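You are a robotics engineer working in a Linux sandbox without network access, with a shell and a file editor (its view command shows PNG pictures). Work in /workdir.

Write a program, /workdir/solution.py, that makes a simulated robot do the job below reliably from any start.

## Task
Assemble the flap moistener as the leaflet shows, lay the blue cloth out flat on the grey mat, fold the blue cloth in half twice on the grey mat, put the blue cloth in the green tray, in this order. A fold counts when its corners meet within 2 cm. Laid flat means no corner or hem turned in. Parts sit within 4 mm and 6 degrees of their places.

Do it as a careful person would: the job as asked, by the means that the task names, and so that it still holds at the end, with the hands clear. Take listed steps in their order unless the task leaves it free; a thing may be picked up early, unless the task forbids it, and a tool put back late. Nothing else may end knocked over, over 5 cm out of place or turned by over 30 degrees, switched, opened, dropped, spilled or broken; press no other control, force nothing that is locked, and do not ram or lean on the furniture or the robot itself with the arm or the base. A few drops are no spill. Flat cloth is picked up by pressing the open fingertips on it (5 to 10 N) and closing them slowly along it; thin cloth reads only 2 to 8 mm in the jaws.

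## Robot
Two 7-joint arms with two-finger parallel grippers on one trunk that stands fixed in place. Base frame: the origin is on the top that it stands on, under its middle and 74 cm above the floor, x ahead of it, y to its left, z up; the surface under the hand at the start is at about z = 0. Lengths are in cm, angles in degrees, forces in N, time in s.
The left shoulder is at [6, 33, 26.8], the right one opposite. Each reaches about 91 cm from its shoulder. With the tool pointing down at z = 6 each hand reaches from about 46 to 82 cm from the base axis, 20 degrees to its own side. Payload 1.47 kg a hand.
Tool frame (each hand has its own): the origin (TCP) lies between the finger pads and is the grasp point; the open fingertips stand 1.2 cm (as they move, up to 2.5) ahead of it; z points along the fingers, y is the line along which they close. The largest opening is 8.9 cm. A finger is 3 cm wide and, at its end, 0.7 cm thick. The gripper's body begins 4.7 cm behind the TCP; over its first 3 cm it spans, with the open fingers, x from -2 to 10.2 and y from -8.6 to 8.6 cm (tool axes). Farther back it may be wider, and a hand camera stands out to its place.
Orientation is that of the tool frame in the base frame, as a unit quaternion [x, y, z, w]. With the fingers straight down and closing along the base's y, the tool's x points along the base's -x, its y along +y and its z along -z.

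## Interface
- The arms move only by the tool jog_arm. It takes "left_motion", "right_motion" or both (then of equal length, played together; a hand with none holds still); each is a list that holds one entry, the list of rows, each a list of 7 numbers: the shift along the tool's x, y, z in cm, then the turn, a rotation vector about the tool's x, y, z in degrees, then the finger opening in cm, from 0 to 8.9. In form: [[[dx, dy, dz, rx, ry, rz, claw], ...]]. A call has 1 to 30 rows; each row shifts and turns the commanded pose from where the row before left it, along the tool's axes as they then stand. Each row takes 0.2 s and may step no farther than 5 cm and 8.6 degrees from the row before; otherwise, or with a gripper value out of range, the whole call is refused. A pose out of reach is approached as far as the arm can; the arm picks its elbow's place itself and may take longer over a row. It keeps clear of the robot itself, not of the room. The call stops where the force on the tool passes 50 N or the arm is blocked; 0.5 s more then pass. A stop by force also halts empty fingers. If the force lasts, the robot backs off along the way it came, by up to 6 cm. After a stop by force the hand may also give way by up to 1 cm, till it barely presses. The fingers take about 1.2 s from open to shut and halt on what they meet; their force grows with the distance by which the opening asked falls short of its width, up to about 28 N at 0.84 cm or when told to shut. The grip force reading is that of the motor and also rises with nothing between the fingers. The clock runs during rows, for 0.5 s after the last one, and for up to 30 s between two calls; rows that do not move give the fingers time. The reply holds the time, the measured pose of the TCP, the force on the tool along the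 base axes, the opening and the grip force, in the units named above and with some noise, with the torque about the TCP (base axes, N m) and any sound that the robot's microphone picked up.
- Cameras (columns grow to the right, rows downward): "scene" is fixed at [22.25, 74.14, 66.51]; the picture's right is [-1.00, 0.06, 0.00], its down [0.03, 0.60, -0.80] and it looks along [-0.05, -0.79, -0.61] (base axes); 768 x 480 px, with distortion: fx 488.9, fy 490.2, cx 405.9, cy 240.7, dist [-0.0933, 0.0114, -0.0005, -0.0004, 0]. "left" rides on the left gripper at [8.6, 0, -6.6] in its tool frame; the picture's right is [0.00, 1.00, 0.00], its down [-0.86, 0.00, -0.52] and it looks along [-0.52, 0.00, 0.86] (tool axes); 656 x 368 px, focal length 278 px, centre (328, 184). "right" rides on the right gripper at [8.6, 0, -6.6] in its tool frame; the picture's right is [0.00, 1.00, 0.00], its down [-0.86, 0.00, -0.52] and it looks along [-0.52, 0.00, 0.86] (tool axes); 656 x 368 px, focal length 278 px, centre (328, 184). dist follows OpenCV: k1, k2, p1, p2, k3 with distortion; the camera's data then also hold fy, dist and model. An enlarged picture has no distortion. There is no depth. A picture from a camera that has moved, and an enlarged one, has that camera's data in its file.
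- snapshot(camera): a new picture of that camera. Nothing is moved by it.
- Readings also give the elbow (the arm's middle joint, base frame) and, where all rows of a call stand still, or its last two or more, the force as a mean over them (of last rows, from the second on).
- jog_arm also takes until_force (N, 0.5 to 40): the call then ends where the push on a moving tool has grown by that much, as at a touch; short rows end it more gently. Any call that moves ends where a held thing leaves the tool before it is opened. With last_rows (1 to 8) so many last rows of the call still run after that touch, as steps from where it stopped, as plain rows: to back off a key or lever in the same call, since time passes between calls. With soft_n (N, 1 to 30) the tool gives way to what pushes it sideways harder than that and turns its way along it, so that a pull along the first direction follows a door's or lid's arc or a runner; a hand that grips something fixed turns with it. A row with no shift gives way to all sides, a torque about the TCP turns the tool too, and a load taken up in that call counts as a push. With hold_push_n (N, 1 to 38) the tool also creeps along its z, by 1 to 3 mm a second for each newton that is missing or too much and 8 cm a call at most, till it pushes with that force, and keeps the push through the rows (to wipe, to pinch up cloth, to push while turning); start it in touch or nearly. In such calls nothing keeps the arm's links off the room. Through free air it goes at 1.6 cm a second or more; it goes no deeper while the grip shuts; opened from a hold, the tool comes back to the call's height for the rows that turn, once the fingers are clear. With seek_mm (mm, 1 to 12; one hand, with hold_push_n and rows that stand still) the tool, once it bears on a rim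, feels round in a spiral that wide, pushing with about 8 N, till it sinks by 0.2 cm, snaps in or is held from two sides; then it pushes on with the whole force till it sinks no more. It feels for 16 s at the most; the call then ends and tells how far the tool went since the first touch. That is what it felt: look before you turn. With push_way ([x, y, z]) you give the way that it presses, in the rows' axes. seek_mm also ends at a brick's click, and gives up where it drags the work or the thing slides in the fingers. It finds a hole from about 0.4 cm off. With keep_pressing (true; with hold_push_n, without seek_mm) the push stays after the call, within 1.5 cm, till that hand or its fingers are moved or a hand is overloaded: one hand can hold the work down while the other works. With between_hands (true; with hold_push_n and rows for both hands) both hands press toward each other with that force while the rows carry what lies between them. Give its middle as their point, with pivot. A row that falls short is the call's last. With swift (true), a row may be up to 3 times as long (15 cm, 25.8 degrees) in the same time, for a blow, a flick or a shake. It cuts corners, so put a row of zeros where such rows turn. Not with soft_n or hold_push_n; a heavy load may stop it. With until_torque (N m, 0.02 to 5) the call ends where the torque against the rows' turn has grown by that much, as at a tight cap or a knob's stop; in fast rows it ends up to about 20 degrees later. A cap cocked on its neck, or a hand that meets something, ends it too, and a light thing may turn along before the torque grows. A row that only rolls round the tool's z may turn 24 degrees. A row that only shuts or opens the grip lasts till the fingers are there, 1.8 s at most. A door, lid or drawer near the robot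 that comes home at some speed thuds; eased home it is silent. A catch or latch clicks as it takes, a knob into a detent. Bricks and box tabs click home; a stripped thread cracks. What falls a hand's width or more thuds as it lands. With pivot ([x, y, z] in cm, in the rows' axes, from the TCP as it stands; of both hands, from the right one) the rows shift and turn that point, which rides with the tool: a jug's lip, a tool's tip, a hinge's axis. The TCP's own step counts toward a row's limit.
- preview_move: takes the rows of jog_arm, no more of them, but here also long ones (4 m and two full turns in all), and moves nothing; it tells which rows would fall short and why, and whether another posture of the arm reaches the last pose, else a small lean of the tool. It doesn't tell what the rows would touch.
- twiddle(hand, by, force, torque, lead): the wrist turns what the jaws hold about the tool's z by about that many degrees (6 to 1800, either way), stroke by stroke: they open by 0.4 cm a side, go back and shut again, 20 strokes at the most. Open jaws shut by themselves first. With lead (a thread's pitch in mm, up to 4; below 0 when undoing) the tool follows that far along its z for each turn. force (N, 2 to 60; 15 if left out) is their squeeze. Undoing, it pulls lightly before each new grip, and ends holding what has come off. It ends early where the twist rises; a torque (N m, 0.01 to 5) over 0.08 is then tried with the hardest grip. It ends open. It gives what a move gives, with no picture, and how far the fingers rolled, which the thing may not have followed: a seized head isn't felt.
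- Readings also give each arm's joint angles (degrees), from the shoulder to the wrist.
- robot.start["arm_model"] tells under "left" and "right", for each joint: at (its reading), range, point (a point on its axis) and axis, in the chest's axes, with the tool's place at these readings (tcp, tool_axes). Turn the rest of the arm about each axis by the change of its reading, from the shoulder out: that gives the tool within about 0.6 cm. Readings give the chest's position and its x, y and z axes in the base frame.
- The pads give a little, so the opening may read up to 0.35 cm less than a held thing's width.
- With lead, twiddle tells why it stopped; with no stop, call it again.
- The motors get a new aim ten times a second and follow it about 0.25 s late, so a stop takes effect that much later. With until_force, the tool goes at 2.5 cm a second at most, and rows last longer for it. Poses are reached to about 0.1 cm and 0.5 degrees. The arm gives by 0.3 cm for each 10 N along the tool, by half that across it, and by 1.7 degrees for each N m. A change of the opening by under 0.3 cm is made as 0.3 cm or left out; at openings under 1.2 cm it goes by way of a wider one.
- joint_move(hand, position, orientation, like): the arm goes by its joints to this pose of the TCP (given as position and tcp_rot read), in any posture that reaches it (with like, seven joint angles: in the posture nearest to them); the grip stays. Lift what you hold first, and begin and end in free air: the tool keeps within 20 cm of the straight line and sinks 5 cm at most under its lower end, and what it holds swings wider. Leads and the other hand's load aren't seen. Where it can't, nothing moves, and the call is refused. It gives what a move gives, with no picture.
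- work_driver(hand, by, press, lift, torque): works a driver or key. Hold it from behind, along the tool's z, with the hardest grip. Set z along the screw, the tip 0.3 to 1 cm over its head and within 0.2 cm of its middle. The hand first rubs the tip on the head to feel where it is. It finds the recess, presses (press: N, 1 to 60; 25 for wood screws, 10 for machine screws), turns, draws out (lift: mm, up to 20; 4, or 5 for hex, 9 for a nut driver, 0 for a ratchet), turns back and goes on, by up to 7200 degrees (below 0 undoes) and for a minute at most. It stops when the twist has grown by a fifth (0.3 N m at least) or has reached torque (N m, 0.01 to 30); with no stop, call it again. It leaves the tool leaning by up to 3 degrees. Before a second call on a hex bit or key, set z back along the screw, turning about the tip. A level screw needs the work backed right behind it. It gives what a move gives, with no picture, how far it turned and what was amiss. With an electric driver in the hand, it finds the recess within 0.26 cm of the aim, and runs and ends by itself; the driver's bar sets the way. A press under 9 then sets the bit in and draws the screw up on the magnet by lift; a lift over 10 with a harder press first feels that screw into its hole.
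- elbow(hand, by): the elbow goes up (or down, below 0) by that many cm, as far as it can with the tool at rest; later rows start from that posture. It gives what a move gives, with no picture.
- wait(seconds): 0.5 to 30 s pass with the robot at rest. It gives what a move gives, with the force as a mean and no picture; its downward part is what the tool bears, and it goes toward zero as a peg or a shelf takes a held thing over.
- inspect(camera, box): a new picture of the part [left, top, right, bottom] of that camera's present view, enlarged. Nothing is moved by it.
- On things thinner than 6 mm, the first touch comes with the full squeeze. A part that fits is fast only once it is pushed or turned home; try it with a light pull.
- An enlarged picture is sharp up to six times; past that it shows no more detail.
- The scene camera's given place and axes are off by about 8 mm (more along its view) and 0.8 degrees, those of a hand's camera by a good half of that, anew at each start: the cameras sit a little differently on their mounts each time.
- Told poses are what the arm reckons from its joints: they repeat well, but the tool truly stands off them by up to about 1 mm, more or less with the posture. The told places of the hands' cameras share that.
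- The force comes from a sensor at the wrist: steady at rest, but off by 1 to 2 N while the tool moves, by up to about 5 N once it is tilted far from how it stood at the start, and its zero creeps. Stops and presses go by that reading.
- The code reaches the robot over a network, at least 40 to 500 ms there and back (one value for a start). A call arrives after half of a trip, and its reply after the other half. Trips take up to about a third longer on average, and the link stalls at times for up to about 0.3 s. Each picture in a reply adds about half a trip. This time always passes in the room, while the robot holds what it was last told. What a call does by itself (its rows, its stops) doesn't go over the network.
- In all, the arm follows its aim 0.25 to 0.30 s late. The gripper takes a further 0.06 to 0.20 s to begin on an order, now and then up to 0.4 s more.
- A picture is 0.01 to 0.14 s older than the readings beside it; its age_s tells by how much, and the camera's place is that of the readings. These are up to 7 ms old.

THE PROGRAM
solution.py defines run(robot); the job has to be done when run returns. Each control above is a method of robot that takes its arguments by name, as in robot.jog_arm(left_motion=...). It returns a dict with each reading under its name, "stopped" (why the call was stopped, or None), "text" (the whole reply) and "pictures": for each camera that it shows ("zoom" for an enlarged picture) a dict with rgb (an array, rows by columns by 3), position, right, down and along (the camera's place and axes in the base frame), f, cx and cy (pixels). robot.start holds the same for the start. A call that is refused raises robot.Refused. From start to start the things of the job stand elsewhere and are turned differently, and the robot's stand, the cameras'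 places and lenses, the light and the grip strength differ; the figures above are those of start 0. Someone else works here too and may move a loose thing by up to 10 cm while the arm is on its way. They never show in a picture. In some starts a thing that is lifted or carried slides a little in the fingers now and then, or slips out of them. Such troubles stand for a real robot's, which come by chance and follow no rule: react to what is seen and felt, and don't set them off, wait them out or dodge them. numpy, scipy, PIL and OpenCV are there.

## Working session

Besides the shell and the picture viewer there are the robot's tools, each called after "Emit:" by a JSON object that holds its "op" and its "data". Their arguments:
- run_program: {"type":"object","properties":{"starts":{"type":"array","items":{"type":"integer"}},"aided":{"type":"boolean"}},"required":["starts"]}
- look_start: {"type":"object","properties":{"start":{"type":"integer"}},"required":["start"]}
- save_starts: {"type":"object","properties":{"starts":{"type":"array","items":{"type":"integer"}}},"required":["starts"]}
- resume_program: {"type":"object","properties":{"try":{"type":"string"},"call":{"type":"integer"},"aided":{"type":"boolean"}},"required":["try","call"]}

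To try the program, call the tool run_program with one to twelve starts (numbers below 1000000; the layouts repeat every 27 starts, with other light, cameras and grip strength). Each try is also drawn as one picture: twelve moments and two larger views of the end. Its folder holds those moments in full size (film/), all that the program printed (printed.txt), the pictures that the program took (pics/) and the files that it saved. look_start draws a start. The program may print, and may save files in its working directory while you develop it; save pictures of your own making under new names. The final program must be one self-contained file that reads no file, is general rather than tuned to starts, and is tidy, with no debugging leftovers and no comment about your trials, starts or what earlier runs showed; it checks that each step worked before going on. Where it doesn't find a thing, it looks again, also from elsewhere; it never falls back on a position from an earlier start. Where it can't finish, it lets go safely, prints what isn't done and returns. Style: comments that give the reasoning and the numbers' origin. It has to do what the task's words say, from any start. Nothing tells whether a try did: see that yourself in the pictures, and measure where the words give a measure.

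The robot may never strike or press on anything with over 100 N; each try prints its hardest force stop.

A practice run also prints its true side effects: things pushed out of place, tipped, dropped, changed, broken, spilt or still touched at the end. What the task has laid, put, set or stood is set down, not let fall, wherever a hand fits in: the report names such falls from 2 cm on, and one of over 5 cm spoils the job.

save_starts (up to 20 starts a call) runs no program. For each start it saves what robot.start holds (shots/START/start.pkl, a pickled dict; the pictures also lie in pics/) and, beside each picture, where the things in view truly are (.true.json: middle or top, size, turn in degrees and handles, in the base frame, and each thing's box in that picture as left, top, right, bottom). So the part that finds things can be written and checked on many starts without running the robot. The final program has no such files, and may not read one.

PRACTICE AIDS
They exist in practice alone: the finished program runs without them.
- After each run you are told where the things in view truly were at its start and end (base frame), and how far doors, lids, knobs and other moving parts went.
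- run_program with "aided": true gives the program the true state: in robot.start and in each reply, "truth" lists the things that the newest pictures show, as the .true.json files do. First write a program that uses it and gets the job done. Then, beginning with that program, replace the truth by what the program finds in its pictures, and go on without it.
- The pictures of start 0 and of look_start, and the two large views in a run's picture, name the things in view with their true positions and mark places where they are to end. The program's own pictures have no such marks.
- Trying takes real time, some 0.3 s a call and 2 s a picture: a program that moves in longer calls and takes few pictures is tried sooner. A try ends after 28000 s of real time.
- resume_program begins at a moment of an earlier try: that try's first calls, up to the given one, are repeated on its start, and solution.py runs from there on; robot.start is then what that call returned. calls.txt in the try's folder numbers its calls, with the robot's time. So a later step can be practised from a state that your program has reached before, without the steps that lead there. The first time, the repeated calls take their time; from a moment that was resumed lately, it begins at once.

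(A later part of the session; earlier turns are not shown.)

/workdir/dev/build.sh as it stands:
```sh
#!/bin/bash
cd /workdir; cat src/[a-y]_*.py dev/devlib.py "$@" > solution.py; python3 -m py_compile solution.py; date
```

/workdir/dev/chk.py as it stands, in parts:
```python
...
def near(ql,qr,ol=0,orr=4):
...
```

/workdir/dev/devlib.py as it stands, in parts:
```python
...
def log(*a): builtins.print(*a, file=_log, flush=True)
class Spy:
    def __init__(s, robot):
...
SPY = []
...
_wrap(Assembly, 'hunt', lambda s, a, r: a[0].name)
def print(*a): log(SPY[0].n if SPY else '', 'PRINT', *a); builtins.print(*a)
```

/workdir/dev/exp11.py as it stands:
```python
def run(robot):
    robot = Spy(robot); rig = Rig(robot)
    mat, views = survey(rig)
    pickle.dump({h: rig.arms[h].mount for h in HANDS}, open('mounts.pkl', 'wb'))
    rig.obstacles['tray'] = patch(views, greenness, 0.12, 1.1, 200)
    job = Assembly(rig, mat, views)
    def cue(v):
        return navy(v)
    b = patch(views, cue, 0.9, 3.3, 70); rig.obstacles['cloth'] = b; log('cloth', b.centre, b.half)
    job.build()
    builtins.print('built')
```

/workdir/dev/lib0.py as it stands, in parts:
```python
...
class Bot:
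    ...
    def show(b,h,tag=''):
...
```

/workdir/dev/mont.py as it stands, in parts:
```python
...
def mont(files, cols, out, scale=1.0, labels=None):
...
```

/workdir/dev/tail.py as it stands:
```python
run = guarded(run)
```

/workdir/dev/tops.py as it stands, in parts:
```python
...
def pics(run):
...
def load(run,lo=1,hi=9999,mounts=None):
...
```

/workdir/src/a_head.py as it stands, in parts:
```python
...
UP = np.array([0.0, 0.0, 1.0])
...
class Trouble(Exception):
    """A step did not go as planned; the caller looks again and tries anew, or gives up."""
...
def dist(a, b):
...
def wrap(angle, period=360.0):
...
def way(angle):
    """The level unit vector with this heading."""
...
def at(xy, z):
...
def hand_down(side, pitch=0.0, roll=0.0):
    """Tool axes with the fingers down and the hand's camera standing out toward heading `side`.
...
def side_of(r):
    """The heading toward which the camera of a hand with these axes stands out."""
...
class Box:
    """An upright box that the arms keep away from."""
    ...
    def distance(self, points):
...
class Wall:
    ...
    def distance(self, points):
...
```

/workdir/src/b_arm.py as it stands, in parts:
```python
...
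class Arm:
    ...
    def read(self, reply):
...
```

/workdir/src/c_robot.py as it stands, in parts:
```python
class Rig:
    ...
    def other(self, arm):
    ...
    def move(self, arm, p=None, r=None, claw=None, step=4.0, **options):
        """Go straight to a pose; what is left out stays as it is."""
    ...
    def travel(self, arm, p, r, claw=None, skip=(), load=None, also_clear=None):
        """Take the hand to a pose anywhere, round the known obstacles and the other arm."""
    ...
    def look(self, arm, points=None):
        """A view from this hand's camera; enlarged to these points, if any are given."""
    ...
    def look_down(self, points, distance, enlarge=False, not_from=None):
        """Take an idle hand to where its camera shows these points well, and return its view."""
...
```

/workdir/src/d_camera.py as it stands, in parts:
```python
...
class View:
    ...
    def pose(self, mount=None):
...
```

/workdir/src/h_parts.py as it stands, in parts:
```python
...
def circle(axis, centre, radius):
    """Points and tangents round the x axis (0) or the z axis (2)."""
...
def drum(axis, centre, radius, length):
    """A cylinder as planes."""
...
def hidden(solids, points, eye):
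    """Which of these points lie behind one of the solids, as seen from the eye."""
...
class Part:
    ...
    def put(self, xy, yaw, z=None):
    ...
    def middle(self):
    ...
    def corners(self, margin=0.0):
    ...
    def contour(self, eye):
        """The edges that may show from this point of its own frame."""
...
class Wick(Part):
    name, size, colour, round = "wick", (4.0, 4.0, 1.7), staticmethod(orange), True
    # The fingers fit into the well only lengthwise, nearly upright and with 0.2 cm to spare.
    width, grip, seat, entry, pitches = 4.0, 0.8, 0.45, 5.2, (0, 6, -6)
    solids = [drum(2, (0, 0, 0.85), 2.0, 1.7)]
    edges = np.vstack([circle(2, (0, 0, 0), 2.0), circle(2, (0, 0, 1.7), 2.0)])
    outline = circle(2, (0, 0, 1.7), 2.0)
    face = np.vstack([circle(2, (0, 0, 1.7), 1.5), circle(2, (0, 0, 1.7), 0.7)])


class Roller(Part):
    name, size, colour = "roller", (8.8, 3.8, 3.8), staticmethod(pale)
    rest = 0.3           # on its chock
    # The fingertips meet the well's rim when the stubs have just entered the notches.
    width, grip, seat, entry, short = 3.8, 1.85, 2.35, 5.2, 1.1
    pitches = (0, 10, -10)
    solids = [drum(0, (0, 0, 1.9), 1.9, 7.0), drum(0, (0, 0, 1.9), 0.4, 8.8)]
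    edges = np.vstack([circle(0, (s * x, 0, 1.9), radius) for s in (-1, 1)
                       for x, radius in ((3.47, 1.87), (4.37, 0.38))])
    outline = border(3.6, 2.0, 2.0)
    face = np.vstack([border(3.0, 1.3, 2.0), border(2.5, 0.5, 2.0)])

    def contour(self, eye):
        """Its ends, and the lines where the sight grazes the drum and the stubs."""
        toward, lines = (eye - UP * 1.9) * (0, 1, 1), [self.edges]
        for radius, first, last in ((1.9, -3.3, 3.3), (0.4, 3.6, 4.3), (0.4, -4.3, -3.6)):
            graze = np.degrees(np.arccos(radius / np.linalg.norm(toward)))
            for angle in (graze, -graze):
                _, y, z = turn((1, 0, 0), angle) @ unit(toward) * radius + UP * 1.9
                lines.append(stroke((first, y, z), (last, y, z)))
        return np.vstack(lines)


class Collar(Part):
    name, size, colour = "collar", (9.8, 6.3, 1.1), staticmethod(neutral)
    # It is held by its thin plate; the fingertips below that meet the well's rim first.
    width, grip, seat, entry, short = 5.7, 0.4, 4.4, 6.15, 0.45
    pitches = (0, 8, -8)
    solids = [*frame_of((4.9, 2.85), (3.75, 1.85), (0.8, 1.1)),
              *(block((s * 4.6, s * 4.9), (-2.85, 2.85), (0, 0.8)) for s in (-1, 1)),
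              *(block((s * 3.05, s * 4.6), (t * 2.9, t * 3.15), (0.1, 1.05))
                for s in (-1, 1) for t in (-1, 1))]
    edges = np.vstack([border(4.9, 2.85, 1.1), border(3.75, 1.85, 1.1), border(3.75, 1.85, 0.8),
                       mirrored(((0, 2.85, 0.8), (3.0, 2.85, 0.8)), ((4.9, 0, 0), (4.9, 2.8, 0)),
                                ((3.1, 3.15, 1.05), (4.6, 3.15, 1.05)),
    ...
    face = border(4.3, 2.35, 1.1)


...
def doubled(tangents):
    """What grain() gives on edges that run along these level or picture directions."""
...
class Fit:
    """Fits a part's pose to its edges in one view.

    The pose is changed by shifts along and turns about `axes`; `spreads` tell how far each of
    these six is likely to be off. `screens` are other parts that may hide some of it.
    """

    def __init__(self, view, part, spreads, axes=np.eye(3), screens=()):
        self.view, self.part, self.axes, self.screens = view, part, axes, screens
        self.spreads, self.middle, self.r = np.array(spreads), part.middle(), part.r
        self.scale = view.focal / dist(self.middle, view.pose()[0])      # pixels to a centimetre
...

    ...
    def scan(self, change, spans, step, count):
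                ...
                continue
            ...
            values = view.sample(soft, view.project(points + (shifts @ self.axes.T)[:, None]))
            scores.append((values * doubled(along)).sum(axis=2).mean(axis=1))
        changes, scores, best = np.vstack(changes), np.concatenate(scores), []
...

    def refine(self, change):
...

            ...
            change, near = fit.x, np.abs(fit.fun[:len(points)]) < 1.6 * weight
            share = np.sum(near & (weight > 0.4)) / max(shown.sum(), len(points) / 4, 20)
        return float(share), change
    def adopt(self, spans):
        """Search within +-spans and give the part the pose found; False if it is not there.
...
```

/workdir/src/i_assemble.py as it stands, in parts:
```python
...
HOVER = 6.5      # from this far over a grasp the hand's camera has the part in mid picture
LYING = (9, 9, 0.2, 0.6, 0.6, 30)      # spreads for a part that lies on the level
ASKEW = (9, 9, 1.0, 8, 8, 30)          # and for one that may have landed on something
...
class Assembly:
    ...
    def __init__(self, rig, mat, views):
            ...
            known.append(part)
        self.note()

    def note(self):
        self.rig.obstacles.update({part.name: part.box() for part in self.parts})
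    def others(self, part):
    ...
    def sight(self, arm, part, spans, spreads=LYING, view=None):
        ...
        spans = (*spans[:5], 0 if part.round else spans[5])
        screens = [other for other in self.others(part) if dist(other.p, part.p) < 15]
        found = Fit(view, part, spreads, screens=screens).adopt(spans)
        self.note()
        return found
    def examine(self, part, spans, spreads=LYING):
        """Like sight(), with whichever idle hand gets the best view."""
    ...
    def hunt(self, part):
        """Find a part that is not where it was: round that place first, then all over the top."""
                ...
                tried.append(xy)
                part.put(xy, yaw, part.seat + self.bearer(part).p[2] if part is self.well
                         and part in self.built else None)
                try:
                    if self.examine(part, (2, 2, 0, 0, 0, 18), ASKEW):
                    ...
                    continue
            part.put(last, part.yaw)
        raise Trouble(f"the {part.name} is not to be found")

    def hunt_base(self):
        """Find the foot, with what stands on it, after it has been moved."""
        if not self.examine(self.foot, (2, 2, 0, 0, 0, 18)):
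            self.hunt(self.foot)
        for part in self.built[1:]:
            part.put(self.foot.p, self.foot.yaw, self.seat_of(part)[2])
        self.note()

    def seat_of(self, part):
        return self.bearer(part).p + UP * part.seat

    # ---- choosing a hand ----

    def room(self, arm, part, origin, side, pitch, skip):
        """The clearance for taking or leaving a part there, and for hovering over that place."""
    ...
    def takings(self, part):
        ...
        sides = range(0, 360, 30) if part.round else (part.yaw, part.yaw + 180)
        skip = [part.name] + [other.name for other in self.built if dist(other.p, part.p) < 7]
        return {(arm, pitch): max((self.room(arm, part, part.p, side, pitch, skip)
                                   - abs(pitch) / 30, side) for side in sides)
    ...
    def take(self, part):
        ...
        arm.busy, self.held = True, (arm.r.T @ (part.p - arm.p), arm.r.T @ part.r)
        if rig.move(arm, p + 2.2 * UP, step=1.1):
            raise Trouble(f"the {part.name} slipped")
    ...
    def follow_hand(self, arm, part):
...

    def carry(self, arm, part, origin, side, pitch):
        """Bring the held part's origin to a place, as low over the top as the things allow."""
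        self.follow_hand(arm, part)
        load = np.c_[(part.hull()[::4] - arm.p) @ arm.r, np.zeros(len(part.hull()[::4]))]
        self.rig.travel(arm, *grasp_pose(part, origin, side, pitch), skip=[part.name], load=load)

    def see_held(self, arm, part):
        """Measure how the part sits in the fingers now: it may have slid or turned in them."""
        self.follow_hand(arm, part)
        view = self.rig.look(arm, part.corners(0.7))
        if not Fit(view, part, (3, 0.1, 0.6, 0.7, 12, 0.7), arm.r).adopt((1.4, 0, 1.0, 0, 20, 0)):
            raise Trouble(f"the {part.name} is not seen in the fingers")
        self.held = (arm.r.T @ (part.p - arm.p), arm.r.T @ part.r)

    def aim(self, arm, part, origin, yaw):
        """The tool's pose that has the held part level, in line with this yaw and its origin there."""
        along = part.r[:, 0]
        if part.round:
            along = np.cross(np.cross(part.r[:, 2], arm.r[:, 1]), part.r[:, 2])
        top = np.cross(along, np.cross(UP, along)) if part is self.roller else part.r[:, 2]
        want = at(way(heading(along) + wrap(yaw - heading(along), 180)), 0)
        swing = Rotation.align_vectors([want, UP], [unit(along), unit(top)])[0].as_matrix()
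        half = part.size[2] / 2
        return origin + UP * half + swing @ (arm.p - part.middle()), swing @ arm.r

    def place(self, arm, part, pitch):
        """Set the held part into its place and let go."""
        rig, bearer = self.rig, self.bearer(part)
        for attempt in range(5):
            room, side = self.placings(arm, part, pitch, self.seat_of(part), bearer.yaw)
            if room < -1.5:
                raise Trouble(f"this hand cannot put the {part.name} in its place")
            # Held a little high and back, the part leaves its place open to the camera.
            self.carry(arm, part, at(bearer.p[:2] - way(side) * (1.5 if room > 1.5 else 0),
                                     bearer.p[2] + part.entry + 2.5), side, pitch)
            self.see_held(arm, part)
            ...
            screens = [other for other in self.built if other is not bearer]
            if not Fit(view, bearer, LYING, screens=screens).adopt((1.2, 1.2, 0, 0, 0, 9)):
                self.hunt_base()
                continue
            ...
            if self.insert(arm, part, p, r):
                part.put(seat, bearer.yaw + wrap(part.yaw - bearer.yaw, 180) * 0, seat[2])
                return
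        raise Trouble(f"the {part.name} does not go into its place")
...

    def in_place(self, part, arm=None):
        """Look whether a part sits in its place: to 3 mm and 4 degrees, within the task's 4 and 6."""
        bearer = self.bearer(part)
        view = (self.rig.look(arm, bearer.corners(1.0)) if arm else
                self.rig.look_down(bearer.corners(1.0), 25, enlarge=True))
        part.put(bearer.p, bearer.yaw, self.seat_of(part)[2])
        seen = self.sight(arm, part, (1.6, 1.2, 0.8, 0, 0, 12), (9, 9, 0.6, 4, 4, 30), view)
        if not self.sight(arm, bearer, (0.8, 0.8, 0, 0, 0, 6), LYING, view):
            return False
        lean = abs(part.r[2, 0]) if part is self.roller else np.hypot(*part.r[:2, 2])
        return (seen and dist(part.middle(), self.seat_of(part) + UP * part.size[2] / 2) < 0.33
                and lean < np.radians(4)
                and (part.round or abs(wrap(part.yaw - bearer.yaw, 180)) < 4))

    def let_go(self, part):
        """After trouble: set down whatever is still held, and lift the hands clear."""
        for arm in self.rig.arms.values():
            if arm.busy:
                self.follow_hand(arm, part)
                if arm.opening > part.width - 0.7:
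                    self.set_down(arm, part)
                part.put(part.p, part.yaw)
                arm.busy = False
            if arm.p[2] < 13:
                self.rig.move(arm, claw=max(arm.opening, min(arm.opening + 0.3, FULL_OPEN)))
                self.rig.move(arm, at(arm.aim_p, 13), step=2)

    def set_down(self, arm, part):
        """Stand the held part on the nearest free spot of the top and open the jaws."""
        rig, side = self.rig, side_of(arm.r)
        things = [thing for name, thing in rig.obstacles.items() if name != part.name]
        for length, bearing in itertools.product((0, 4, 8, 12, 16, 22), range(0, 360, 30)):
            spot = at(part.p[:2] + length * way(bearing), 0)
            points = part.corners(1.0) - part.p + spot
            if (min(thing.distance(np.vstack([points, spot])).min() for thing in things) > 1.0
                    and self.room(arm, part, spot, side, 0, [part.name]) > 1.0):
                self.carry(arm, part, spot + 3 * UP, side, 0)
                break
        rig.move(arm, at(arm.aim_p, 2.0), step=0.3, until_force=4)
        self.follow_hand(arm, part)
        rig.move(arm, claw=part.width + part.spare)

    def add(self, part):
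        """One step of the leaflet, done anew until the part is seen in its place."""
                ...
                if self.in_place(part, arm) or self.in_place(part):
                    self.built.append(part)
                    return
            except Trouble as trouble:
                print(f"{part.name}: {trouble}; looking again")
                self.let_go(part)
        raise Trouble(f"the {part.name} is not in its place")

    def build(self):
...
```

```bash
cd /workdir; for s in 2 14 3; do echo == $s; cut -c1-170 runs/018_start$s/log.txt | head -60; done
```

```text
== 2
cloth [22.89 24.59  3.3 ] [9.69 7.09 3.3 ]
24 adopt foot 0.79 [27.28 -5.37 -0.11] yaw 77.9 tilt 0.7 moved [-0.21  0.22 -0.11] 
24 make_room  
27 adopt well 0.94 [13.51 -9.46  0.09] yaw 10.6 tilt 0.2 moved [0.11 0.05 0.09] 
32 take well left pitch 0 open 5.59 
34 adopt well 0.95 [27.7  -3.97  3.97] yaw 77.8 tilt 0.4 moved [ 0.1  -0.07 -0.04] 
35 adopt foot 0.76 [27.29 -5.57  0.12] yaw 77.9 tilt 0.9 moved [ 0.01 -0.2   0.23] 
44 insert well True 
45 adopt well 0.88 [27.2  -5.54  1.1 ] yaw 78.2 tilt 0.1 moved [-0.09  0.03 -0.02] 
45 adopt foot 0.84 [27.37 -4.87  0.16] yaw 78.1 tilt 1.9 moved [0.08 0.69 0.04] 
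45 in_place well False [-0.69  0.03 -0.03] 
47 adopt well 0.96 [27.15 -5.49  1.11] yaw 78.1 tilt 0.7 moved [-0.2  -0.64 -0.04] 
47 adopt foot 0.65 [27.34 -5.51  0.53] yaw 77.1 tilt 3.0 moved [-0.03 -0.65  0.38] 
47 in_place well False [-0.05  0.18 -0.42] 
49 adopt well 0.94 [27.21 -5.53  1.1 ] yaw 78.2 tilt 0.2 moved [ 0.02 -0.01 -0.01] 
56 take well left pitch 0 open 5.59 
58 adopt well 0.89 [27.72 -3.96  4.4 ] yaw 77.0 tilt 0.0 moved [-0.04  0.    0.2 ] 
59 adopt foot 0.75 [27.25 -5.54  0.15] yaw 78.0 tilt 1.2 moved [-0.09 -0.   -0.38] 
69 insert well True 
70 adopt well 0.88 [27.34 -5.59  1.15] yaw 77.8 tilt 0.4 moved [ 0.07 -0.04  0.  ] 
70 adopt foot 0.68 [27.4  -4.88  0.05] yaw 77.9 tilt 0.8 moved [ 0.14  0.66 -0.1 ] 
70 in_place well False [-0.7  -0.09  0.11] 
72 adopt well 0.96 [27.23 -5.51  1.11] yaw 77.9 tilt 1.0 moved [-0.13 -0.63  0.05] 
72 adopt foot 0.86 [27.24 -5.54  0.1 ] yaw 77.9 tilt 3.3 moved [-0.12 -0.65  0.05] 
72 in_place well True [0.03 0.02 0.  ] 
74 adopt wick 0.89 [ 44.86 -14.34  -0.11] yaw 1.8 tilt 0.7 moved [-0.03 -0.05 -0.11] 
78 PRINT wick: the jaws did not shut on the wick; looking again
82 adopt wick 0.08 [ 44.86 -14.34  -0.11] yaw 1.8 tilt 0.7 moved [0. 0. 0.] 
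87 adopt wick 0.98 [ 36.78 -17.73  -0.05] yaw 0.1 tilt 0.8 moved [-0.07  0.12 -0.05] 
87 hunt wick 
89 adopt wick 0.99 [ 36.71 -17.66  -0.13] yaw -6.3 tilt 1.0 moved [-0.08  0.06 -0.08] 
96 take wick left pitch 0 open 3.96 
98 adopt wick 0.98 [25.75 -5.25  8.94] yaw 11.5 tilt 1.1 moved [-0.03  0.   -0.07] 
99 adopt well 0.91 [27.39 -5.54  1.1 ] yaw 77.8 tilt 0.6 moved [ 0.1  -0.03 -0.  ] 
110 insert wick True 
111 adopt wick 0.96 [27.65 -5.62  1.59] yaw 77.8 tilt 0.1 moved [ 0.25 -0.08  0.04] 
111 adopt well 1.00 [27.33 -5.57  1.1 ] yaw 77.9 tilt 0.2 moved [-0.04 -0.01 -0.  ] 
111 in_place wick True [ 0.01 -0.32  0.04] 
113 adopt roller 0.95 [ 22.86 -19.85   0.36] yaw 96.4 tilt 0.1 moved [0.16 0.15 0.06] 
118 take roller left pitch 0 open 3.72 
120 adopt roller 0.87 [27.78 -4.12  8.79] yaw 77.9 tilt 0.5 moved [-0.04 -0.03  0.03] 
121 adopt well 0.85 [27.35 -5.55  1.13] yaw 77.7 tilt 0.2 moved [0.02 0.01 0.04] 
130 insert roller True 
131 adopt roller 0.94 [27.37 -5.63  3.38] yaw 77.9 tilt 0.2 moved [ 0.03 -0.08 -0.1 ] 
131 adopt well 0.90 [27.33 -5.56  1.11] yaw 78.0 tilt 0.1 moved [-0.02 -0.   -0.03] 
131 in_place roller True [-0.06 -0.06 -0.08] 
133 adopt collar 0.93 [42.21 -2.94  0.12] yaw 49.5 tilt 0.1 moved [ 0.01 -0.04  0.12] 
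137 take collar left pitch 0 open 5.68 
138 PRINT collar: stopped in row 5 (left hand): the held thing left the tool; the commanded pose is now the measured one; looking again
143 adopt collar 0.20 [ 37.26 -11.06   0.  ] yaw 68.4 tilt 0.0 moved [0. 0. 0.] 
148 adopt collar 0.89 [ 42.68 -12.67  -0.03] yaw 59.9 tilt 0.6 moved [-0.08  0.09 -0.03] 
148 hunt collar 
150 adopt collar 0.87 [ 42.78 -12.61   0.06] yaw 60.0 tilt 0.4 moved [0.1  0.06 0.09] 
154 take collar left pitch 0 open 5.68 
155 PRINT collar: stopped in row 8 (left hand): the held thing left the tool; the commanded pose is now the measured one; looking again
159 adopt collar 0.28 [27.63 -4.    0.  ] yaw 77.9 tilt 0.0 moved [0. 0. 0.] 
163 adopt collar 0.75 [26.2  -6.07  0.12] yaw 77.8 tilt 15.9 moved [-1.63 -0.86  0.1 ] 
163 hunt collar 
165 adopt collar 0.47 [26.2  -6.07  0.12] yaw 77.8 tilt 15.9 moved [0. 0. 0.] 
169 adopt collar 0.23 [ 23.   -21.27   0.  ] yaw 96.0 tilt 0.0 moved [0. 0. 0.] 
== 14
cloth [31.4  20.34  3.3 ] [6.41 9.22 3.3 ]
24 adopt foot 0.77 [ 21.69 -11.57   0.05] yaw 75.6 tilt 0.7 moved [0.19 0.04 0.05] 
24 make_room  
26 adopt well 0.92 [  9.67 -15.82   0.07] yaw 131.4 tilt 0.2 moved [-0.14  0.28  0.07] 
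33 take well left pitch 0 open 5.68 
35 adopt well 0.38 [ 22.15 -10.09   4.14] yaw 75.6 tilt 0.2 moved [0. 0. 0.] 
35 PRINT well: the well is not seen in the fingers; looking again
42 adopt well 0.35 [22.26 -2.16  0.  ] yaw 75.6 tilt 0.0 moved [0. 0. 0.] 
46 adopt well 0.84 [22.05 -2.62  0.87] yaw 75.2 tilt 11.2 moved [-0.16 -0.38  0.83] 
46 hunt well 
49 adopt well 0.85 [22.15 -2.81  0.98] yaw 75.3 tilt 11.5 moved [ 0.06 -0.17  0.1 ] 
54 take well right pitch 0 open 5.6 
56 adopt well 0.87 [ 21.32 -13.06   4.09] yaw 75.4 tilt 11.6 moved [0.05 0.05 0.02] 
57 adopt foot 0.69 [ 21.62 -11.64   0.19] yaw 75.7 tilt 1.0 moved [-0.07 -0.08  0.14] 
67 insert well True 
68 adopt well 0.94 [ 21.63 -11.69   1.08] yaw 75.5 tilt 0.2 moved [ 0.02 -0.04 -0.11] 
68 adopt foot 0.69 [ 21.57 -11.64   0.08] yaw 75.6 tilt 0.9 moved [-0.05 -0.02 -0.11] 
68 in_place well True [-0.03 -0.06  0.  ] 
70 adopt wick 0.84 [47.47 -2.08 -0.1 ] yaw -1.9 tilt 0.8 moved [-0.12  0.21 -0.1 ] 
77 take wick left pitch 0 open 4.0 
80 adopt wick 0.98 [ 20.36 -11.47   8.93] yaw 43.2 tilt 2.3 moved [ 0.07 -0.06 -0.23] 
81 adopt well 0.94 [ 21.62 -11.7    1.15] yaw 75.6 tilt 0.6 moved [-0.04  0.    0.07] 
92 insert wick True 
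93 adopt wick 1.00 [ 21.74 -11.88   1.53] yaw 81.7 tilt 1.7 moved [ 0.1  -0.17 -0.07] 
93 adopt well 0.93 [ 21.55 -11.75   1.14] yaw 75.6 tilt 0.3 moved [-0.05 -0.06 -0.01] 
93 in_place wick True [-0.08 -0.22 -0.06] 
95 adopt roller 0.93 [ 35.87 -23.25   0.42] yaw 102.0 tilt 0.1 moved [-0.03  0.65  0.12] 
100 take roller left pitch 0 open 3.72 
102 adopt roller 0.84 [ 22.01 -10.23   8.87] yaw 75.9 tilt 0.2 moved [-0.05 -0.07 -0.03] 
103 adopt well 0.95 [ 21.71 -11.65   1.23] yaw 75.5 tilt 0.4 moved [0.15 0.09 0.09] 
112 insert roller True 
113 adopt roller 0.94 [ 21.76 -11.7    3.5 ] yaw 75.6 tilt 0.4 moved [ 0.06 -0.04 -0.08] 
113 adopt well 0.82 [ 21.73 -11.74   1.17] yaw 75.7 tilt 0.4 moved [ 0.03 -0.07 -0.06] 
113 in_place roller True [ 0.05 -0.03 -0.02] 
116 adopt collar 0.92 [ 34.47 -10.23   0.1 ] yaw 82.9 tilt 0.3 moved [0.07 0.17 0.1 ] 
123 take collar right pitch 0 open 5.68 
125 adopt collar 0.77 [ 21.35 -13.21   9.93] yaw 75.5 tilt 0.3 moved [-0.    0.03  0.02] 
126 adopt well 0.80 [ 21.65 -11.74   1.06] yaw 75.5 tilt 0.3 moved [-0.07 -0.02 -0.1 ] 
135 insert collar True 
136 adopt collar 0.87 [ 21.62 -11.72   5.56] yaw 75.9 tilt 0.5 moved [-0.03  0.01  0.09] 
136 adopt well 0.72 [ 21.69 -11.56   1.18] yaw 73.2 tilt 0.7 moved [0.01 0.16 0.12] 
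136 in_place collar True [-0.18  0.02 -0.02] 
== 3
cloth [14.19 -7.84  3.3 ] [6.57 9.12 3.3 ]
25 adopt foot 0.69 [ 19.18 -39.07   0.13] yaw 59.6 tilt 0.9 moved [0.09 0.13 0.13] 
33 slide (329.61018151319615, 1.9, array([ 24.36, -42.1 ])) True 
38 adopt foot 0.26 [ 24.36 -42.04   0.13] yaw 59.6 tilt 0.9 moved [0. 0. 0.] 
42 adopt foot 0.75 [ 24.04 -40.74   0.07] yaw 29.5 tilt 1.4 moved [0.17 0.02 0.07] 
42 hunt foot 
42 make_room  (13s)
44 adopt well 0.97 [ 33.71 -48.3    0.07] yaw 96.4 tilt 0.1 moved [-0.09 -0.09  0.07] 
48 take well right pitch -12 open 5.6 
50 adopt well 0.88 [ 22.74 -41.52   4.2 ] yaw -150.4 tilt 0.2 moved [ 0.04  0.04 -0.02] 
51 adopt foot 0.85 [ 24.07 -40.85   0.05] yaw 29.6 tilt 0.7 moved [ 0.03 -0.12 -0.02] 
61 insert well True 
62 adopt well 0.92 [ 24.08 -40.85   1.02] yaw 29.3 tilt 0.5 moved [-0.01 -0.01 -0.03] 
62 adopt foot 0.82 [ 24.06 -40.85   0.03] yaw 29.4 tilt 0.3 moved [ 0.    0.   -0.02] 
62 in_place well True [ 0.01 -0.01 -0.01] 
64 adopt wick 0.92 [ 52.94 -31.86  -0.24] yaw 0.5 tilt 1.2 moved [-0.04 -0.17 -0.24] 
71 take wick right pitch -6 open 3.96 
73 adopt wick 0.97 [ 23.39 -39.67   8.37] yaw -30.5 tilt 0.8 moved [ 0.06 -0.07  0.34] 
74 adopt well 0.89 [ 24.02 -40.87   1.1 ] yaw 29.3 tilt 0.6 moved [-0.05  0.01  0.08] 
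85 insert wick True 
86 adopt wick 1.00 [ 24.16 -40.95   1.61] yaw 29.3 tilt 0.4 moved [ 0.13 -0.07  0.06] 
86 adopt well 0.92 [ 24.04 -40.85   1.08] yaw 29.4 tilt 0.2 moved [ 0.04 -0.   -0.02] 
86 in_place wick True [ 0.06 -0.13  0.09] 
88 adopt roller 0.93 [ 38.54 -33.41   0.34] yaw 135.8 tilt 0.3 moved [-0.35  0.68  0.04] 
92 PRINT roller: the jaws did not shut on the roller; looking again
96 adopt roller 0.34 [ 38.54 -33.41   0.34] yaw 135.8 tilt 0.3 moved [0. 0. 0.] 
100 adopt roller 0.95 [ 43.87 -38.17   0.06] yaw 139.5 tilt 0.7 moved [-0.19 -0.05 -0.24] 
100 hunt roller 
102 adopt roller 0.88 [ 43.88 -38.21   0.11] yaw 139.5 tilt 0.2 moved [ 0.03 -0.06  0.05] 
109 PRINT roller: the roller slipped; looking again
113 adopt roller 0.91 [ 44.4  -38.25   0.1 ] yaw 140.0 tilt 0.4 moved [ 0.57 -0.   -0.2 ] 
117 take roller right pitch -10 open 3.8 
118 PRINT roller: stopped in row 8 (right hand): the held thing left the tool; the commanded pose is now the measured one; looking again
120 adopt roller 0.64 [ 26.88 -41.37   0.5 ] yaw -150.6 tilt 0.2 moved [-0.74 -1.35  0.2 ] 
122 adopt roller 0.52 [ 26.88 -41.37   0.5 ] yaw -150.6 tilt 0.2 moved [0. 0. 0.] 
126 adopt roller 0.92 [ 36.45 -39.74   0.  ] yaw 171.3 tilt 0.8 moved [-0.15  0.03 -0.3 ] 
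126 hunt roller 
128 adopt roller 0.91 [ 36.45 -39.75   0.08] yaw 171.3 tilt 0.3 moved [ 0.03 -0.01  0.08] 
132 take roller right pitch -10 open 3.76 
134 adopt roller 0.81 [ 22.75 -41.6    8.77] yaw -150.3 tilt 0.7 moved [-0.02  0.07 -0.04] 
135 adopt well 0.78 [ 23.99 -40.83   1.04] yaw 29.5 tilt 0.6 moved [-0.02  0.01 -0.03] 
145 insert roller True 
146 adopt roller 0.96 [ 24.09 -40.88   3.39] yaw 29.0 tilt 0.1 moved [ 0.1  -0.05 -0.  ] 
146 adopt well 0.83 [ 24.04 -40.85   1.03] yaw 29.4 tilt 0.1 moved [ 0.02 -0.01 -0.01] 
146 in_place roller True [ 0.03 -0.05  0.01] 
148 adopt collar 0.90 [ 44.32 -18.9    0.06] yaw 109.2 tilt 0.2 moved [0.02 0.19 0.06] 
153 take collar right pitch -8 open 5.68 
155 adopt collar 0.82 [ 22.8  -41.62   9.79] yaw -150.4 tilt 0.2 moved [ 0.05  0.03 -0.05] 
156 adopt well 0.85 [ 24.05 -40.85   1.05] yaw 29.2 tilt 0.2 moved [0.02 0.01 0.02] 
166 insert collar True 
167 adopt collar 0.85 [ 24.07 -40.94   5.43] yaw 29.2 tilt 0.6 moved [ 0.03 -0.1  -0.03] 
167 adopt well 0.75 [ 24.07 -40.87   1.18] yaw 29.4 tilt 0.6 moved [0.03 0.   0.13] 
167 in_place collar True [-0.04 -0.06 -0.15] 
```

```bash
cd /workdir/dev; cat > show.py <<'EOF'
from tops import *
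# show.py cols scale run:n,n,n ...   pictures with the fitted edges drawn in
ims=[];lab=[]
for a in sys.argv[3:]:
    run,ns=a.split(':'); run=[d for d in sorted(os.listdir('/workdir/runs')) if d.endswith(run) or d==run][-1]; run='/workdir/runs/'+run; F=[]
    if os.path.exists(run+'/fits.pkl'):
        f=open(run+'/fits.pkl','rb')
        while True:
            try: F.append(pickle.load(f))
            except EOFError: break
    ns=[int(n) for n in ns.split(',')]
    for d in pics(run):
        if d['n'] in ns:
            im=np.ascontiguousarray(d['pic']['rgb'][...,::-1]).copy(); t=''
            for x in F:
                if x['n']==d['n']:
                    t+=' %s %.2f'%(x['name'],x['share'])
                    for (u,v),s in zip(np.clip(x['u'],-999,9999),x['shown']): cv2.circle(im,(int(u*8),int(v*8)),7,(0,255,0) if s else (0,0,255),-1,cv2.LINE_AA,3)
            ims.append(im); lab.append('%s:%d%s'%(run.split('start')[1],d['n'],t))
mont(ims,int(sys.argv[1]),'/workdir/view/a.png',float(sys.argv[2]),lab)
EOF
python3 show.py 3 0.8 start14:35,46,136 start2:45,47,159,163,165 start3:120; sed -n '31,40p' ../runs/018_start14/spy.txt | cut -c1-250;  grep -h "left the tool" -B2 ../runs/018_start[23]/spy.txt | cut -c1-130
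```

```text
31 78 56.5 jog_arm {} L1 p[9.7, -15.86, 4.28] f[-0.2, -0.5, 0.0] o7.2 q[92, 20, -6, 123, 3, 35, 34]
32 80 58.0 jog_arm {} L1 p[9.7, -15.86, 4.3] f[-0.4, -1.1, 0.4] o5.6 q[92, 20, -6, 123, 3, 35, 34]
33 81 59.0 jog_arm {} L2 p[9.71, -15.81, 6.61] f[-0.5, -0.4, 0.1] o5.68 q[92, 17, -6, 123, 2, 39, 35]
34 85 61.8 jog_arm {} L10 p[22.14, -10.16, 8.37] f[-0.4, 0.0, -1.9] o5.6 q[73, 11, -4, 129, 1, 39, -35]
35 86  inspect {'camera': 'left', 'box': [48, 55, 605, 368]}
36 88 63.1 jog_arm {} L2 p[22.32, -2.42, 7.78] f[0.9, -2.1, 6.3] o5.6 q[70, 0, -5, 145, 0, 33, -39]
37 89 64.1 jog_arm {'until_force': 4} L20 p[22.24, -2.2, 7.72] f[-0.1, -0.3, -2.1] o5.6 q[70, 0, -5, 145, 0, 34, -38] stopped in row 3 (left hand): the force on the tool changed by as much as was asked; the commanded pose now lies on the row's line, 
38 90 65.4 jog_arm {} L1 p[22.18, -2.16, 7.73] f[-0.5, -0.3, -0.1] o7.15 q[70, 0, -5, 145, 0, 34, -39]
39 92 66.7 jog_arm {} L1 p[22.24, -2.09, 7.71] f[-0.5, -0.3, 0.1] o7.43 q[70, 0, -5, 145, 0, 34, -39]
40 92 68.0 jog_arm {} L3 p[22.21, -2.16, 13.06] f[-0.1, -0.4, 0.2] o7.43 q[69, -7, -4, 142, -1, 44, -38]
136 238 208.8 jog_arm {} L1 p[42.22, -2.98, 2.71] f[-0.8, 0.2, 0.8] o5.68 q[39, 25, 5, 119, -4, 34, -82]
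137 239 210.1 jog_arm {} L2 p[42.24, -2.92, 4.87] f[-0.5, -0.2, -0.4] o5.68 q[38, 22, 6, 119, -4, 37, -82]
138 241 211.8 jog_arm {} L8 p[37.26, -11.1, 10.94] f[-0.5, 0.0, 0.1] o4.67 q[49, 21, 6, 110, -3, 48, -54] stopped in row 5 (left h
--
153 262 239.3 jog_arm {} L1 p[42.79, -12.56, 2.61] f[-0.4, 0.2, 0.5] o5.68 q[28, 40, 26, 99, -23, 45, -54]
154 263 240.5 jog_arm {} L2 p[42.76, -12.52, 4.72] f[-0.6, 0.4, -0.7] o5.68 q[28, 38, 27, 99, -22, 48, -54]
155 265 243.1 jog_arm {} L8 p[27.63, -3.95, 12.25] f[-0.5, 0.0, 0.0] o4.64 q[27, 1, 32, 134, 0, 44, -41] stopped in row 8 (left ha
--
107 227 178.4 jog_arm {} R1 p[44.2, -38.47, 4.33] f[0.1, 0.3, -0.3] o5.4 q[3, 10, -13, 138, 11, 41, 21]
108 228 179.8 jog_arm {} R1 p[44.21, -38.48, 4.33] f[0.2, 0.3, -0.2] o3.72 q[3, 10, -13, 138, 11, 41, 21]
109 230 181.2 jog_arm {} R2 p[44.18, -38.53, 6.54] f[0.1, 0.3, -0.5] o2.8 q[3, 6, -13, 137, 9, 45, 22] stopped in row 2 (right han
--
116 238 190.7 jog_arm {} R1 p[44.79, -38.51, 4.32] f[0.2, 0.3, 0.0] o3.8 q[2, 10, -12, 137, 11, 41, 21]
117 239 191.7 jog_arm {} R2 p[44.72, -38.48, 6.49] f[0.0, 0.2, -1.8] o3.8 q[3, 7, -13, 136, 9, 45, 22]
118 242 193.8 jog_arm {} R10 p[27.93, -40.04, 13.53] f[-0.1, 0.2, -0.5] o2.8 q[-1, -37, -15, 163, -12, 61, -21] stopped in row 8 (
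```

View /workdir/view/a.png

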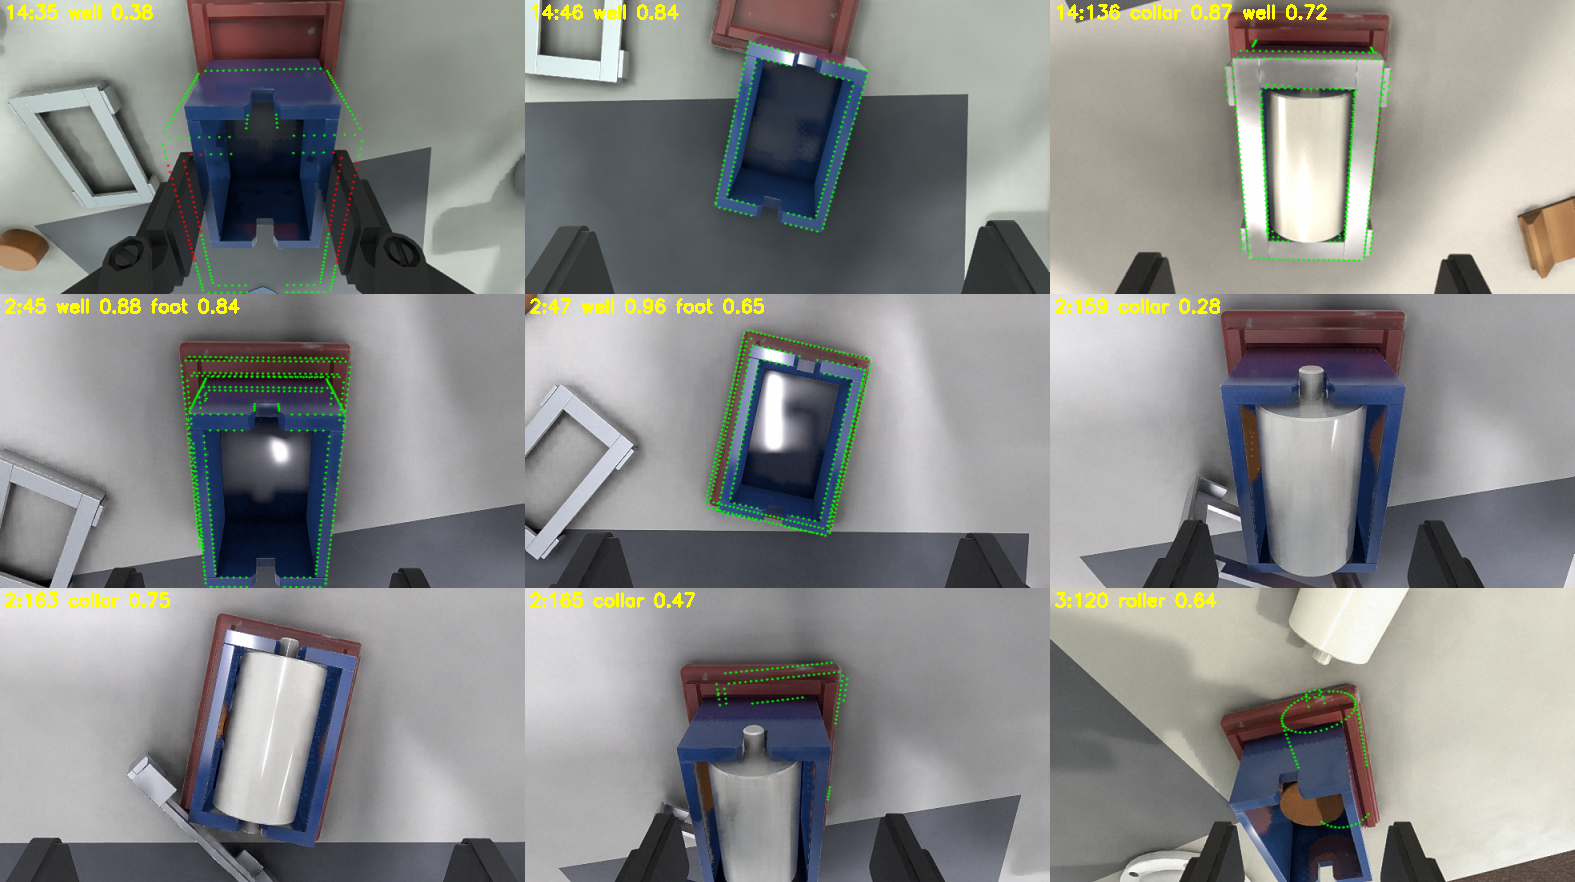

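```bash
cd /workdir
python3 - <<'EOF'
s=open('/workdir/src/h_parts.py').read()
s=s.replace('''    solids = [drum(2, (0, 0, 0.85), 2.0, 1.7)]
    edges = np.vstack([circle(2, (0, 0, 0), 2.0), circle(2, (0, 0, 1.7), 2.0)])''','''    solids = [drum(2, (0, 0, 0.85), 1.98, 1.7)]
    edges = np.vstack([circle(2, (0, 0, 0.02), 1.98), circle(2, (0, 0, 1.68), 1.98)])''')
s=s.replace("width, grip, seat, entry, short = 3.8, 1.85, 2.35, 5.2, 1.1","width, grip, seat, entry, short = 3.8, 1.4, 2.35, 5.2, 1.55")
s=s.replace("width, grip, seat, entry, short = 5.7, 0.4, 4.4, 6.15, 0.45","width, grip, seat, entry, short = 5.7, 0.3, 4.4, 6.15, 0.55")
s=s.replace('''    def __init__(self, view, part, spreads, axes=np.eye(3), screens=()):
        self.view, self.part, self.axes, self.screens = view, part, axes, screens
''','''    def __init__(self, view, part, spreads, axes=np.eye(3), screens=(), least=0.5):
        self.view, self.part, self.axes, self.screens = view, part, axes, screens
        eye = (view.pose()[0] - part.p) @ part.r
        self.least = least * np.sum(~hidden(part.solids, part.contour(eye)[:, :3], eye))
''')
s=s.replace('''these six is likely to be off. `screens` are other parts that may hide some of it.
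''','''these six is likely to be off. `screens` are other parts that may hide some of it; `least`
    is the share of its edges that should show all the same.
''')
s=s.replace("/ max(shown.sum(), len(points) / 4, 20)","/ max(shown.sum(), self.least)")
s=s.replace("scores.append((values * doubled(along)).sum(axis=2).mean(axis=1))","scores.append((values * doubled(along)).sum(axis=(1, 2)) / max(len(points), self.least))")
open('/workdir/src/h_parts.py','w').write(s)

s=open('/workdir/src/i_assemble.py').read()
def rep(a,b):
    global s
    assert a in s, a
    s=s.replace(a,b)
def swap(start,end,new):
    global s
    a=s.index(start); b=s.index(end); s=s[:a]+new+s[b:]
rep('''        self.note()

    def note(self):''','''        self.rig.obstacles["chock"] = Box(self.roller.p, self.roller.yaw, 5.5, 5.5, 1.2)
        self.note()

    def note(self):''')
rep('''        screens = [other for other in self.others(part) if dist(other.p, part.p) < 15]
''','''        screens = [other for other in self.others(part) if dist(other.p, part.p) < 15
                   and not (part in self.built and other in self.built)]
''')
swap('    def hunt_base(self):','    def seat_of','''    def hunt_base(self):
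        """Find the foot, with what stands on it; the well shows best once it is there."""
        lead = self.built[min(len(self.built) - 1, 1)]
        if not self.examine(lead, (2, 2, 0, 0, 0, 18)):
            self.hunt(lead)
        self.align(lead)

    def align(self, lead):
        """Have the parts that are built so far stand where this one of them is seen."""
        for part in self.built:
            part.put(lead.p, lead.yaw, 0 if part is self.foot else self.seat_of(part)[2])
        self.note()

''')
rep('''                part.put(xy, yaw, part.seat + self.bearer(part).p[2] if part is self.well
                         and part in self.built else None)
''','''                part.put(xy, yaw, part.p[2] if part in self.built else None)
''')
rep("            part.put(last, part.yaw)\n","            part.put(last, part.yaw, part.p[2])\n")
rep('''        skip = [part.name] + [other.name for other in self.built if dist(other.p, part.p) < 7]
''','''        skip = [part.name] + [other.name for other in self.built if dist(other.p, part.p) < 4]
        skip += ["chock"] * (part is self.roller)
''')
rep("        if rig.move(arm, p + 2.2 * UP, step=1.1):","        if rig.move(arm, p + UP * (LIFT + 1.2 * (part is self.roller)), step=0.8):")
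rep("LYING = (9","LIFT = 1.3       # parts are carried this low, so that one that slips out comes to no harm\nLYING = (9")
swap('    def carry(self','    def aim(self','''    def carry(self, arm, part, origin, side, pitch):
        """Bring the held part's origin to a place, as low over the top as the things allow."""
        self.follow_hand(arm, part)
        hull = part.hull()[::4]
        r = hand_down(side, pitch)
        self.rig.travel(arm, origin - r @ self.held[0], r, skip=[part.name],
                        load=np.c_[(hull - arm.p) @ arm.r, np.zeros(len(hull))])

    def free_spot(self, arm, part, near, lengths, side, pitch):
        """The spot of the top nearest the held part, at one of these lengths from a point."""
        self.follow_hand(arm, part)
        hull = (part.hull()[::4] - part.p) @ arm.r @ hand_down(side, pitch).T
        things = [thing for name, thing in self.rig.obstacles.items() if name != part.name]
        for length in lengths:
            spots = [at(near[:2] + length * way(bearing), 0) for bearing in range(0, 360, 15)]
            for spot in sorted(spots, key=lambda spot: dist(spot, part.p)):
                if (min(thing.distance(hull + spot).min() for thing in things) > 1.2
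                        and self.room(arm, part, spot + UP * LIFT, side, pitch, [part.name]) > 1):
                    return spot
        return None

    def see_held(self, arm, part):
        """Measure how the part sits in the fingers now: it may have slid or turned in them."""
        self.follow_hand(arm, part)
        view = self.rig.look(arm, part.corners(1.2))
        for sink, spans in ((0, (0.6, 0, 0.6, 0, 9, 0)), (1.2, (2.0, 0, 1.8, 0, 30, 0))):
            part.p = part.p + sink * arm.r[:, 2]
            fit = Fit(view, part, (3, 0.1, 1.0, 0.7, 12, 0.7), arm.r)
            if fit.adopt(spans) and (sink or fit.share > 0.75):
                self.held = (arm.r.T @ (part.p - arm.p), arm.r.T @ part.r)
                return
            self.follow_hand(arm, part)
        raise Trouble(f"the {part.name} is not seen in the fingers")

''')
rep('''            # Held a little high and back''','''            beside = self.free_spot(arm, part, bearer.p, (8, 10, 12, 14), side, pitch)
            if beside is not None and dist(part.p[:2], bearer.p[:2]) > 15:
                self.carry(arm, part, beside + UP * LIFT, side, pitch)
                self.see_held(arm, part)
            # Held a little high and back''')
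rep('''            if not Fit(view, bearer, LYING, screens=screens).adopt((1.2, 1.2, 0, 0, 0, 9)):
''','''            fit = Fit(view, bearer, LYING, screens=screens, least=0.25)
            if not fit.adopt((0.4, 0.4, 0, 0, 0, 3)):
''')
rep('''                part.put(seat, bearer.yaw + wrap(part.yaw - bearer.yaw, 180) * 0, seat[2])
''','')
swap('    def in_place(self','    def add(self','''    def in_place(self, part, arm=None):
        """Look whether a part sits in its place, to better than the task's 4 mm and 6 degrees."""
        bearer = self.bearer(part)
        view = (self.rig.look(arm, bearer.corners(1.0)) if arm else
                self.rig.look_down(bearer.corners(1.0), 25, enlarge=True))
        part.put(bearer.p, bearer.yaw, self.seat_of(part)[2])
        if part.round and not Fit(view, bearer, LYING).adopt((0.8, 0.8, 0, 0, 0, 6)):
            return False
        seen = Fit(view, part, (9, 9, 0.6, 4, 4, 30), screens=self.built, least=0.3).adopt(
            (1.6, 1.6, 0.8, 0, 0, 0 if part.round else 12))
        miss = part.middle() - self.seat_of(part) - UP * part.size[2] / 2
        lean = abs(part.r[2, 0]) if part is self.roller else np.hypot(*part.r[:2, 2])
        # But for the wick, a part that lies level at the right height can only be in its place.
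        return (seen and np.hypot(*miss[:2]) < (0.34 if part.round else 0.5) and abs(miss[2]) < 0.3
                and lean < np.radians(4)
                and (part.round or abs(wrap(part.yaw - bearer.yaw, 180)) < 4))

    def let_go(self, part):
        """After trouble: set down whatever is still held, and lift the hands clear."""
        for arm in self.rig.arms.values():
            if arm.busy:
                if arm.opening > part.width - 0.7:
                    self.set_down(arm, part)
                self.follow_hand(arm, part)
                part.put(part.p, part.yaw)
                arm.busy = False
            if arm.p[2] < 13:
                self.rig.move(arm, at(arm.aim_p, 13), step=2)

    def set_down(self, arm, part):
        """Stand the held part on the nearest free spot of the top and open the jaws."""
        rig, side = self.rig, side_of(arm.r)
        self.follow_hand(arm, part)
        spot = self.free_spot(arm, part, part.p, (0, 4, 8, 12, 16, 22), side, 0)
        if spot is not None and dist(spot[:2], part.p[:2]) > 1:
            self.carry(arm, part, at(spot, part.p[2] + 2), side, 0)
            self.follow_hand(arm, part)
        rig.move(arm, *self.aim(arm, part, at(part.p, min(part.p[2], 3)), part.yaw), step=2)
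        rig.move(arm, arm.aim_p - 3.5 * UP, step=0.25, until_force=4)
        rig.move(arm, claw=part.width + part.spare)

''')
rep('''                    self.built.append(part)
                    return
''','''                    self.built.append(part)
                    return self.align(self.well)
''')
rep('''                self.let_go(part)
''','''                self.let_go(part)
                self.hunt(part)
''')
open('/workdir/src/i_assemble.py','w').write(s)
s=open('/workdir/dev/devlib.py').read()
s=s.replace("log(SPY[0].n if SPY else '', 'PRINT', *a); builtins.print(*a)","log(SPY[0].n if SPY else '', 'PRINT', *a); builtins.print(*[str(x).replace('; the commanded pose is now the measured one', '').replace('; looking again', '') for x in a])")
open('/workdir/dev/devlib.py','w').write(s)
EOF
dev/build.sh dev/exp11.py dev/tail.py
```

```text
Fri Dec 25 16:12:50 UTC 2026
```

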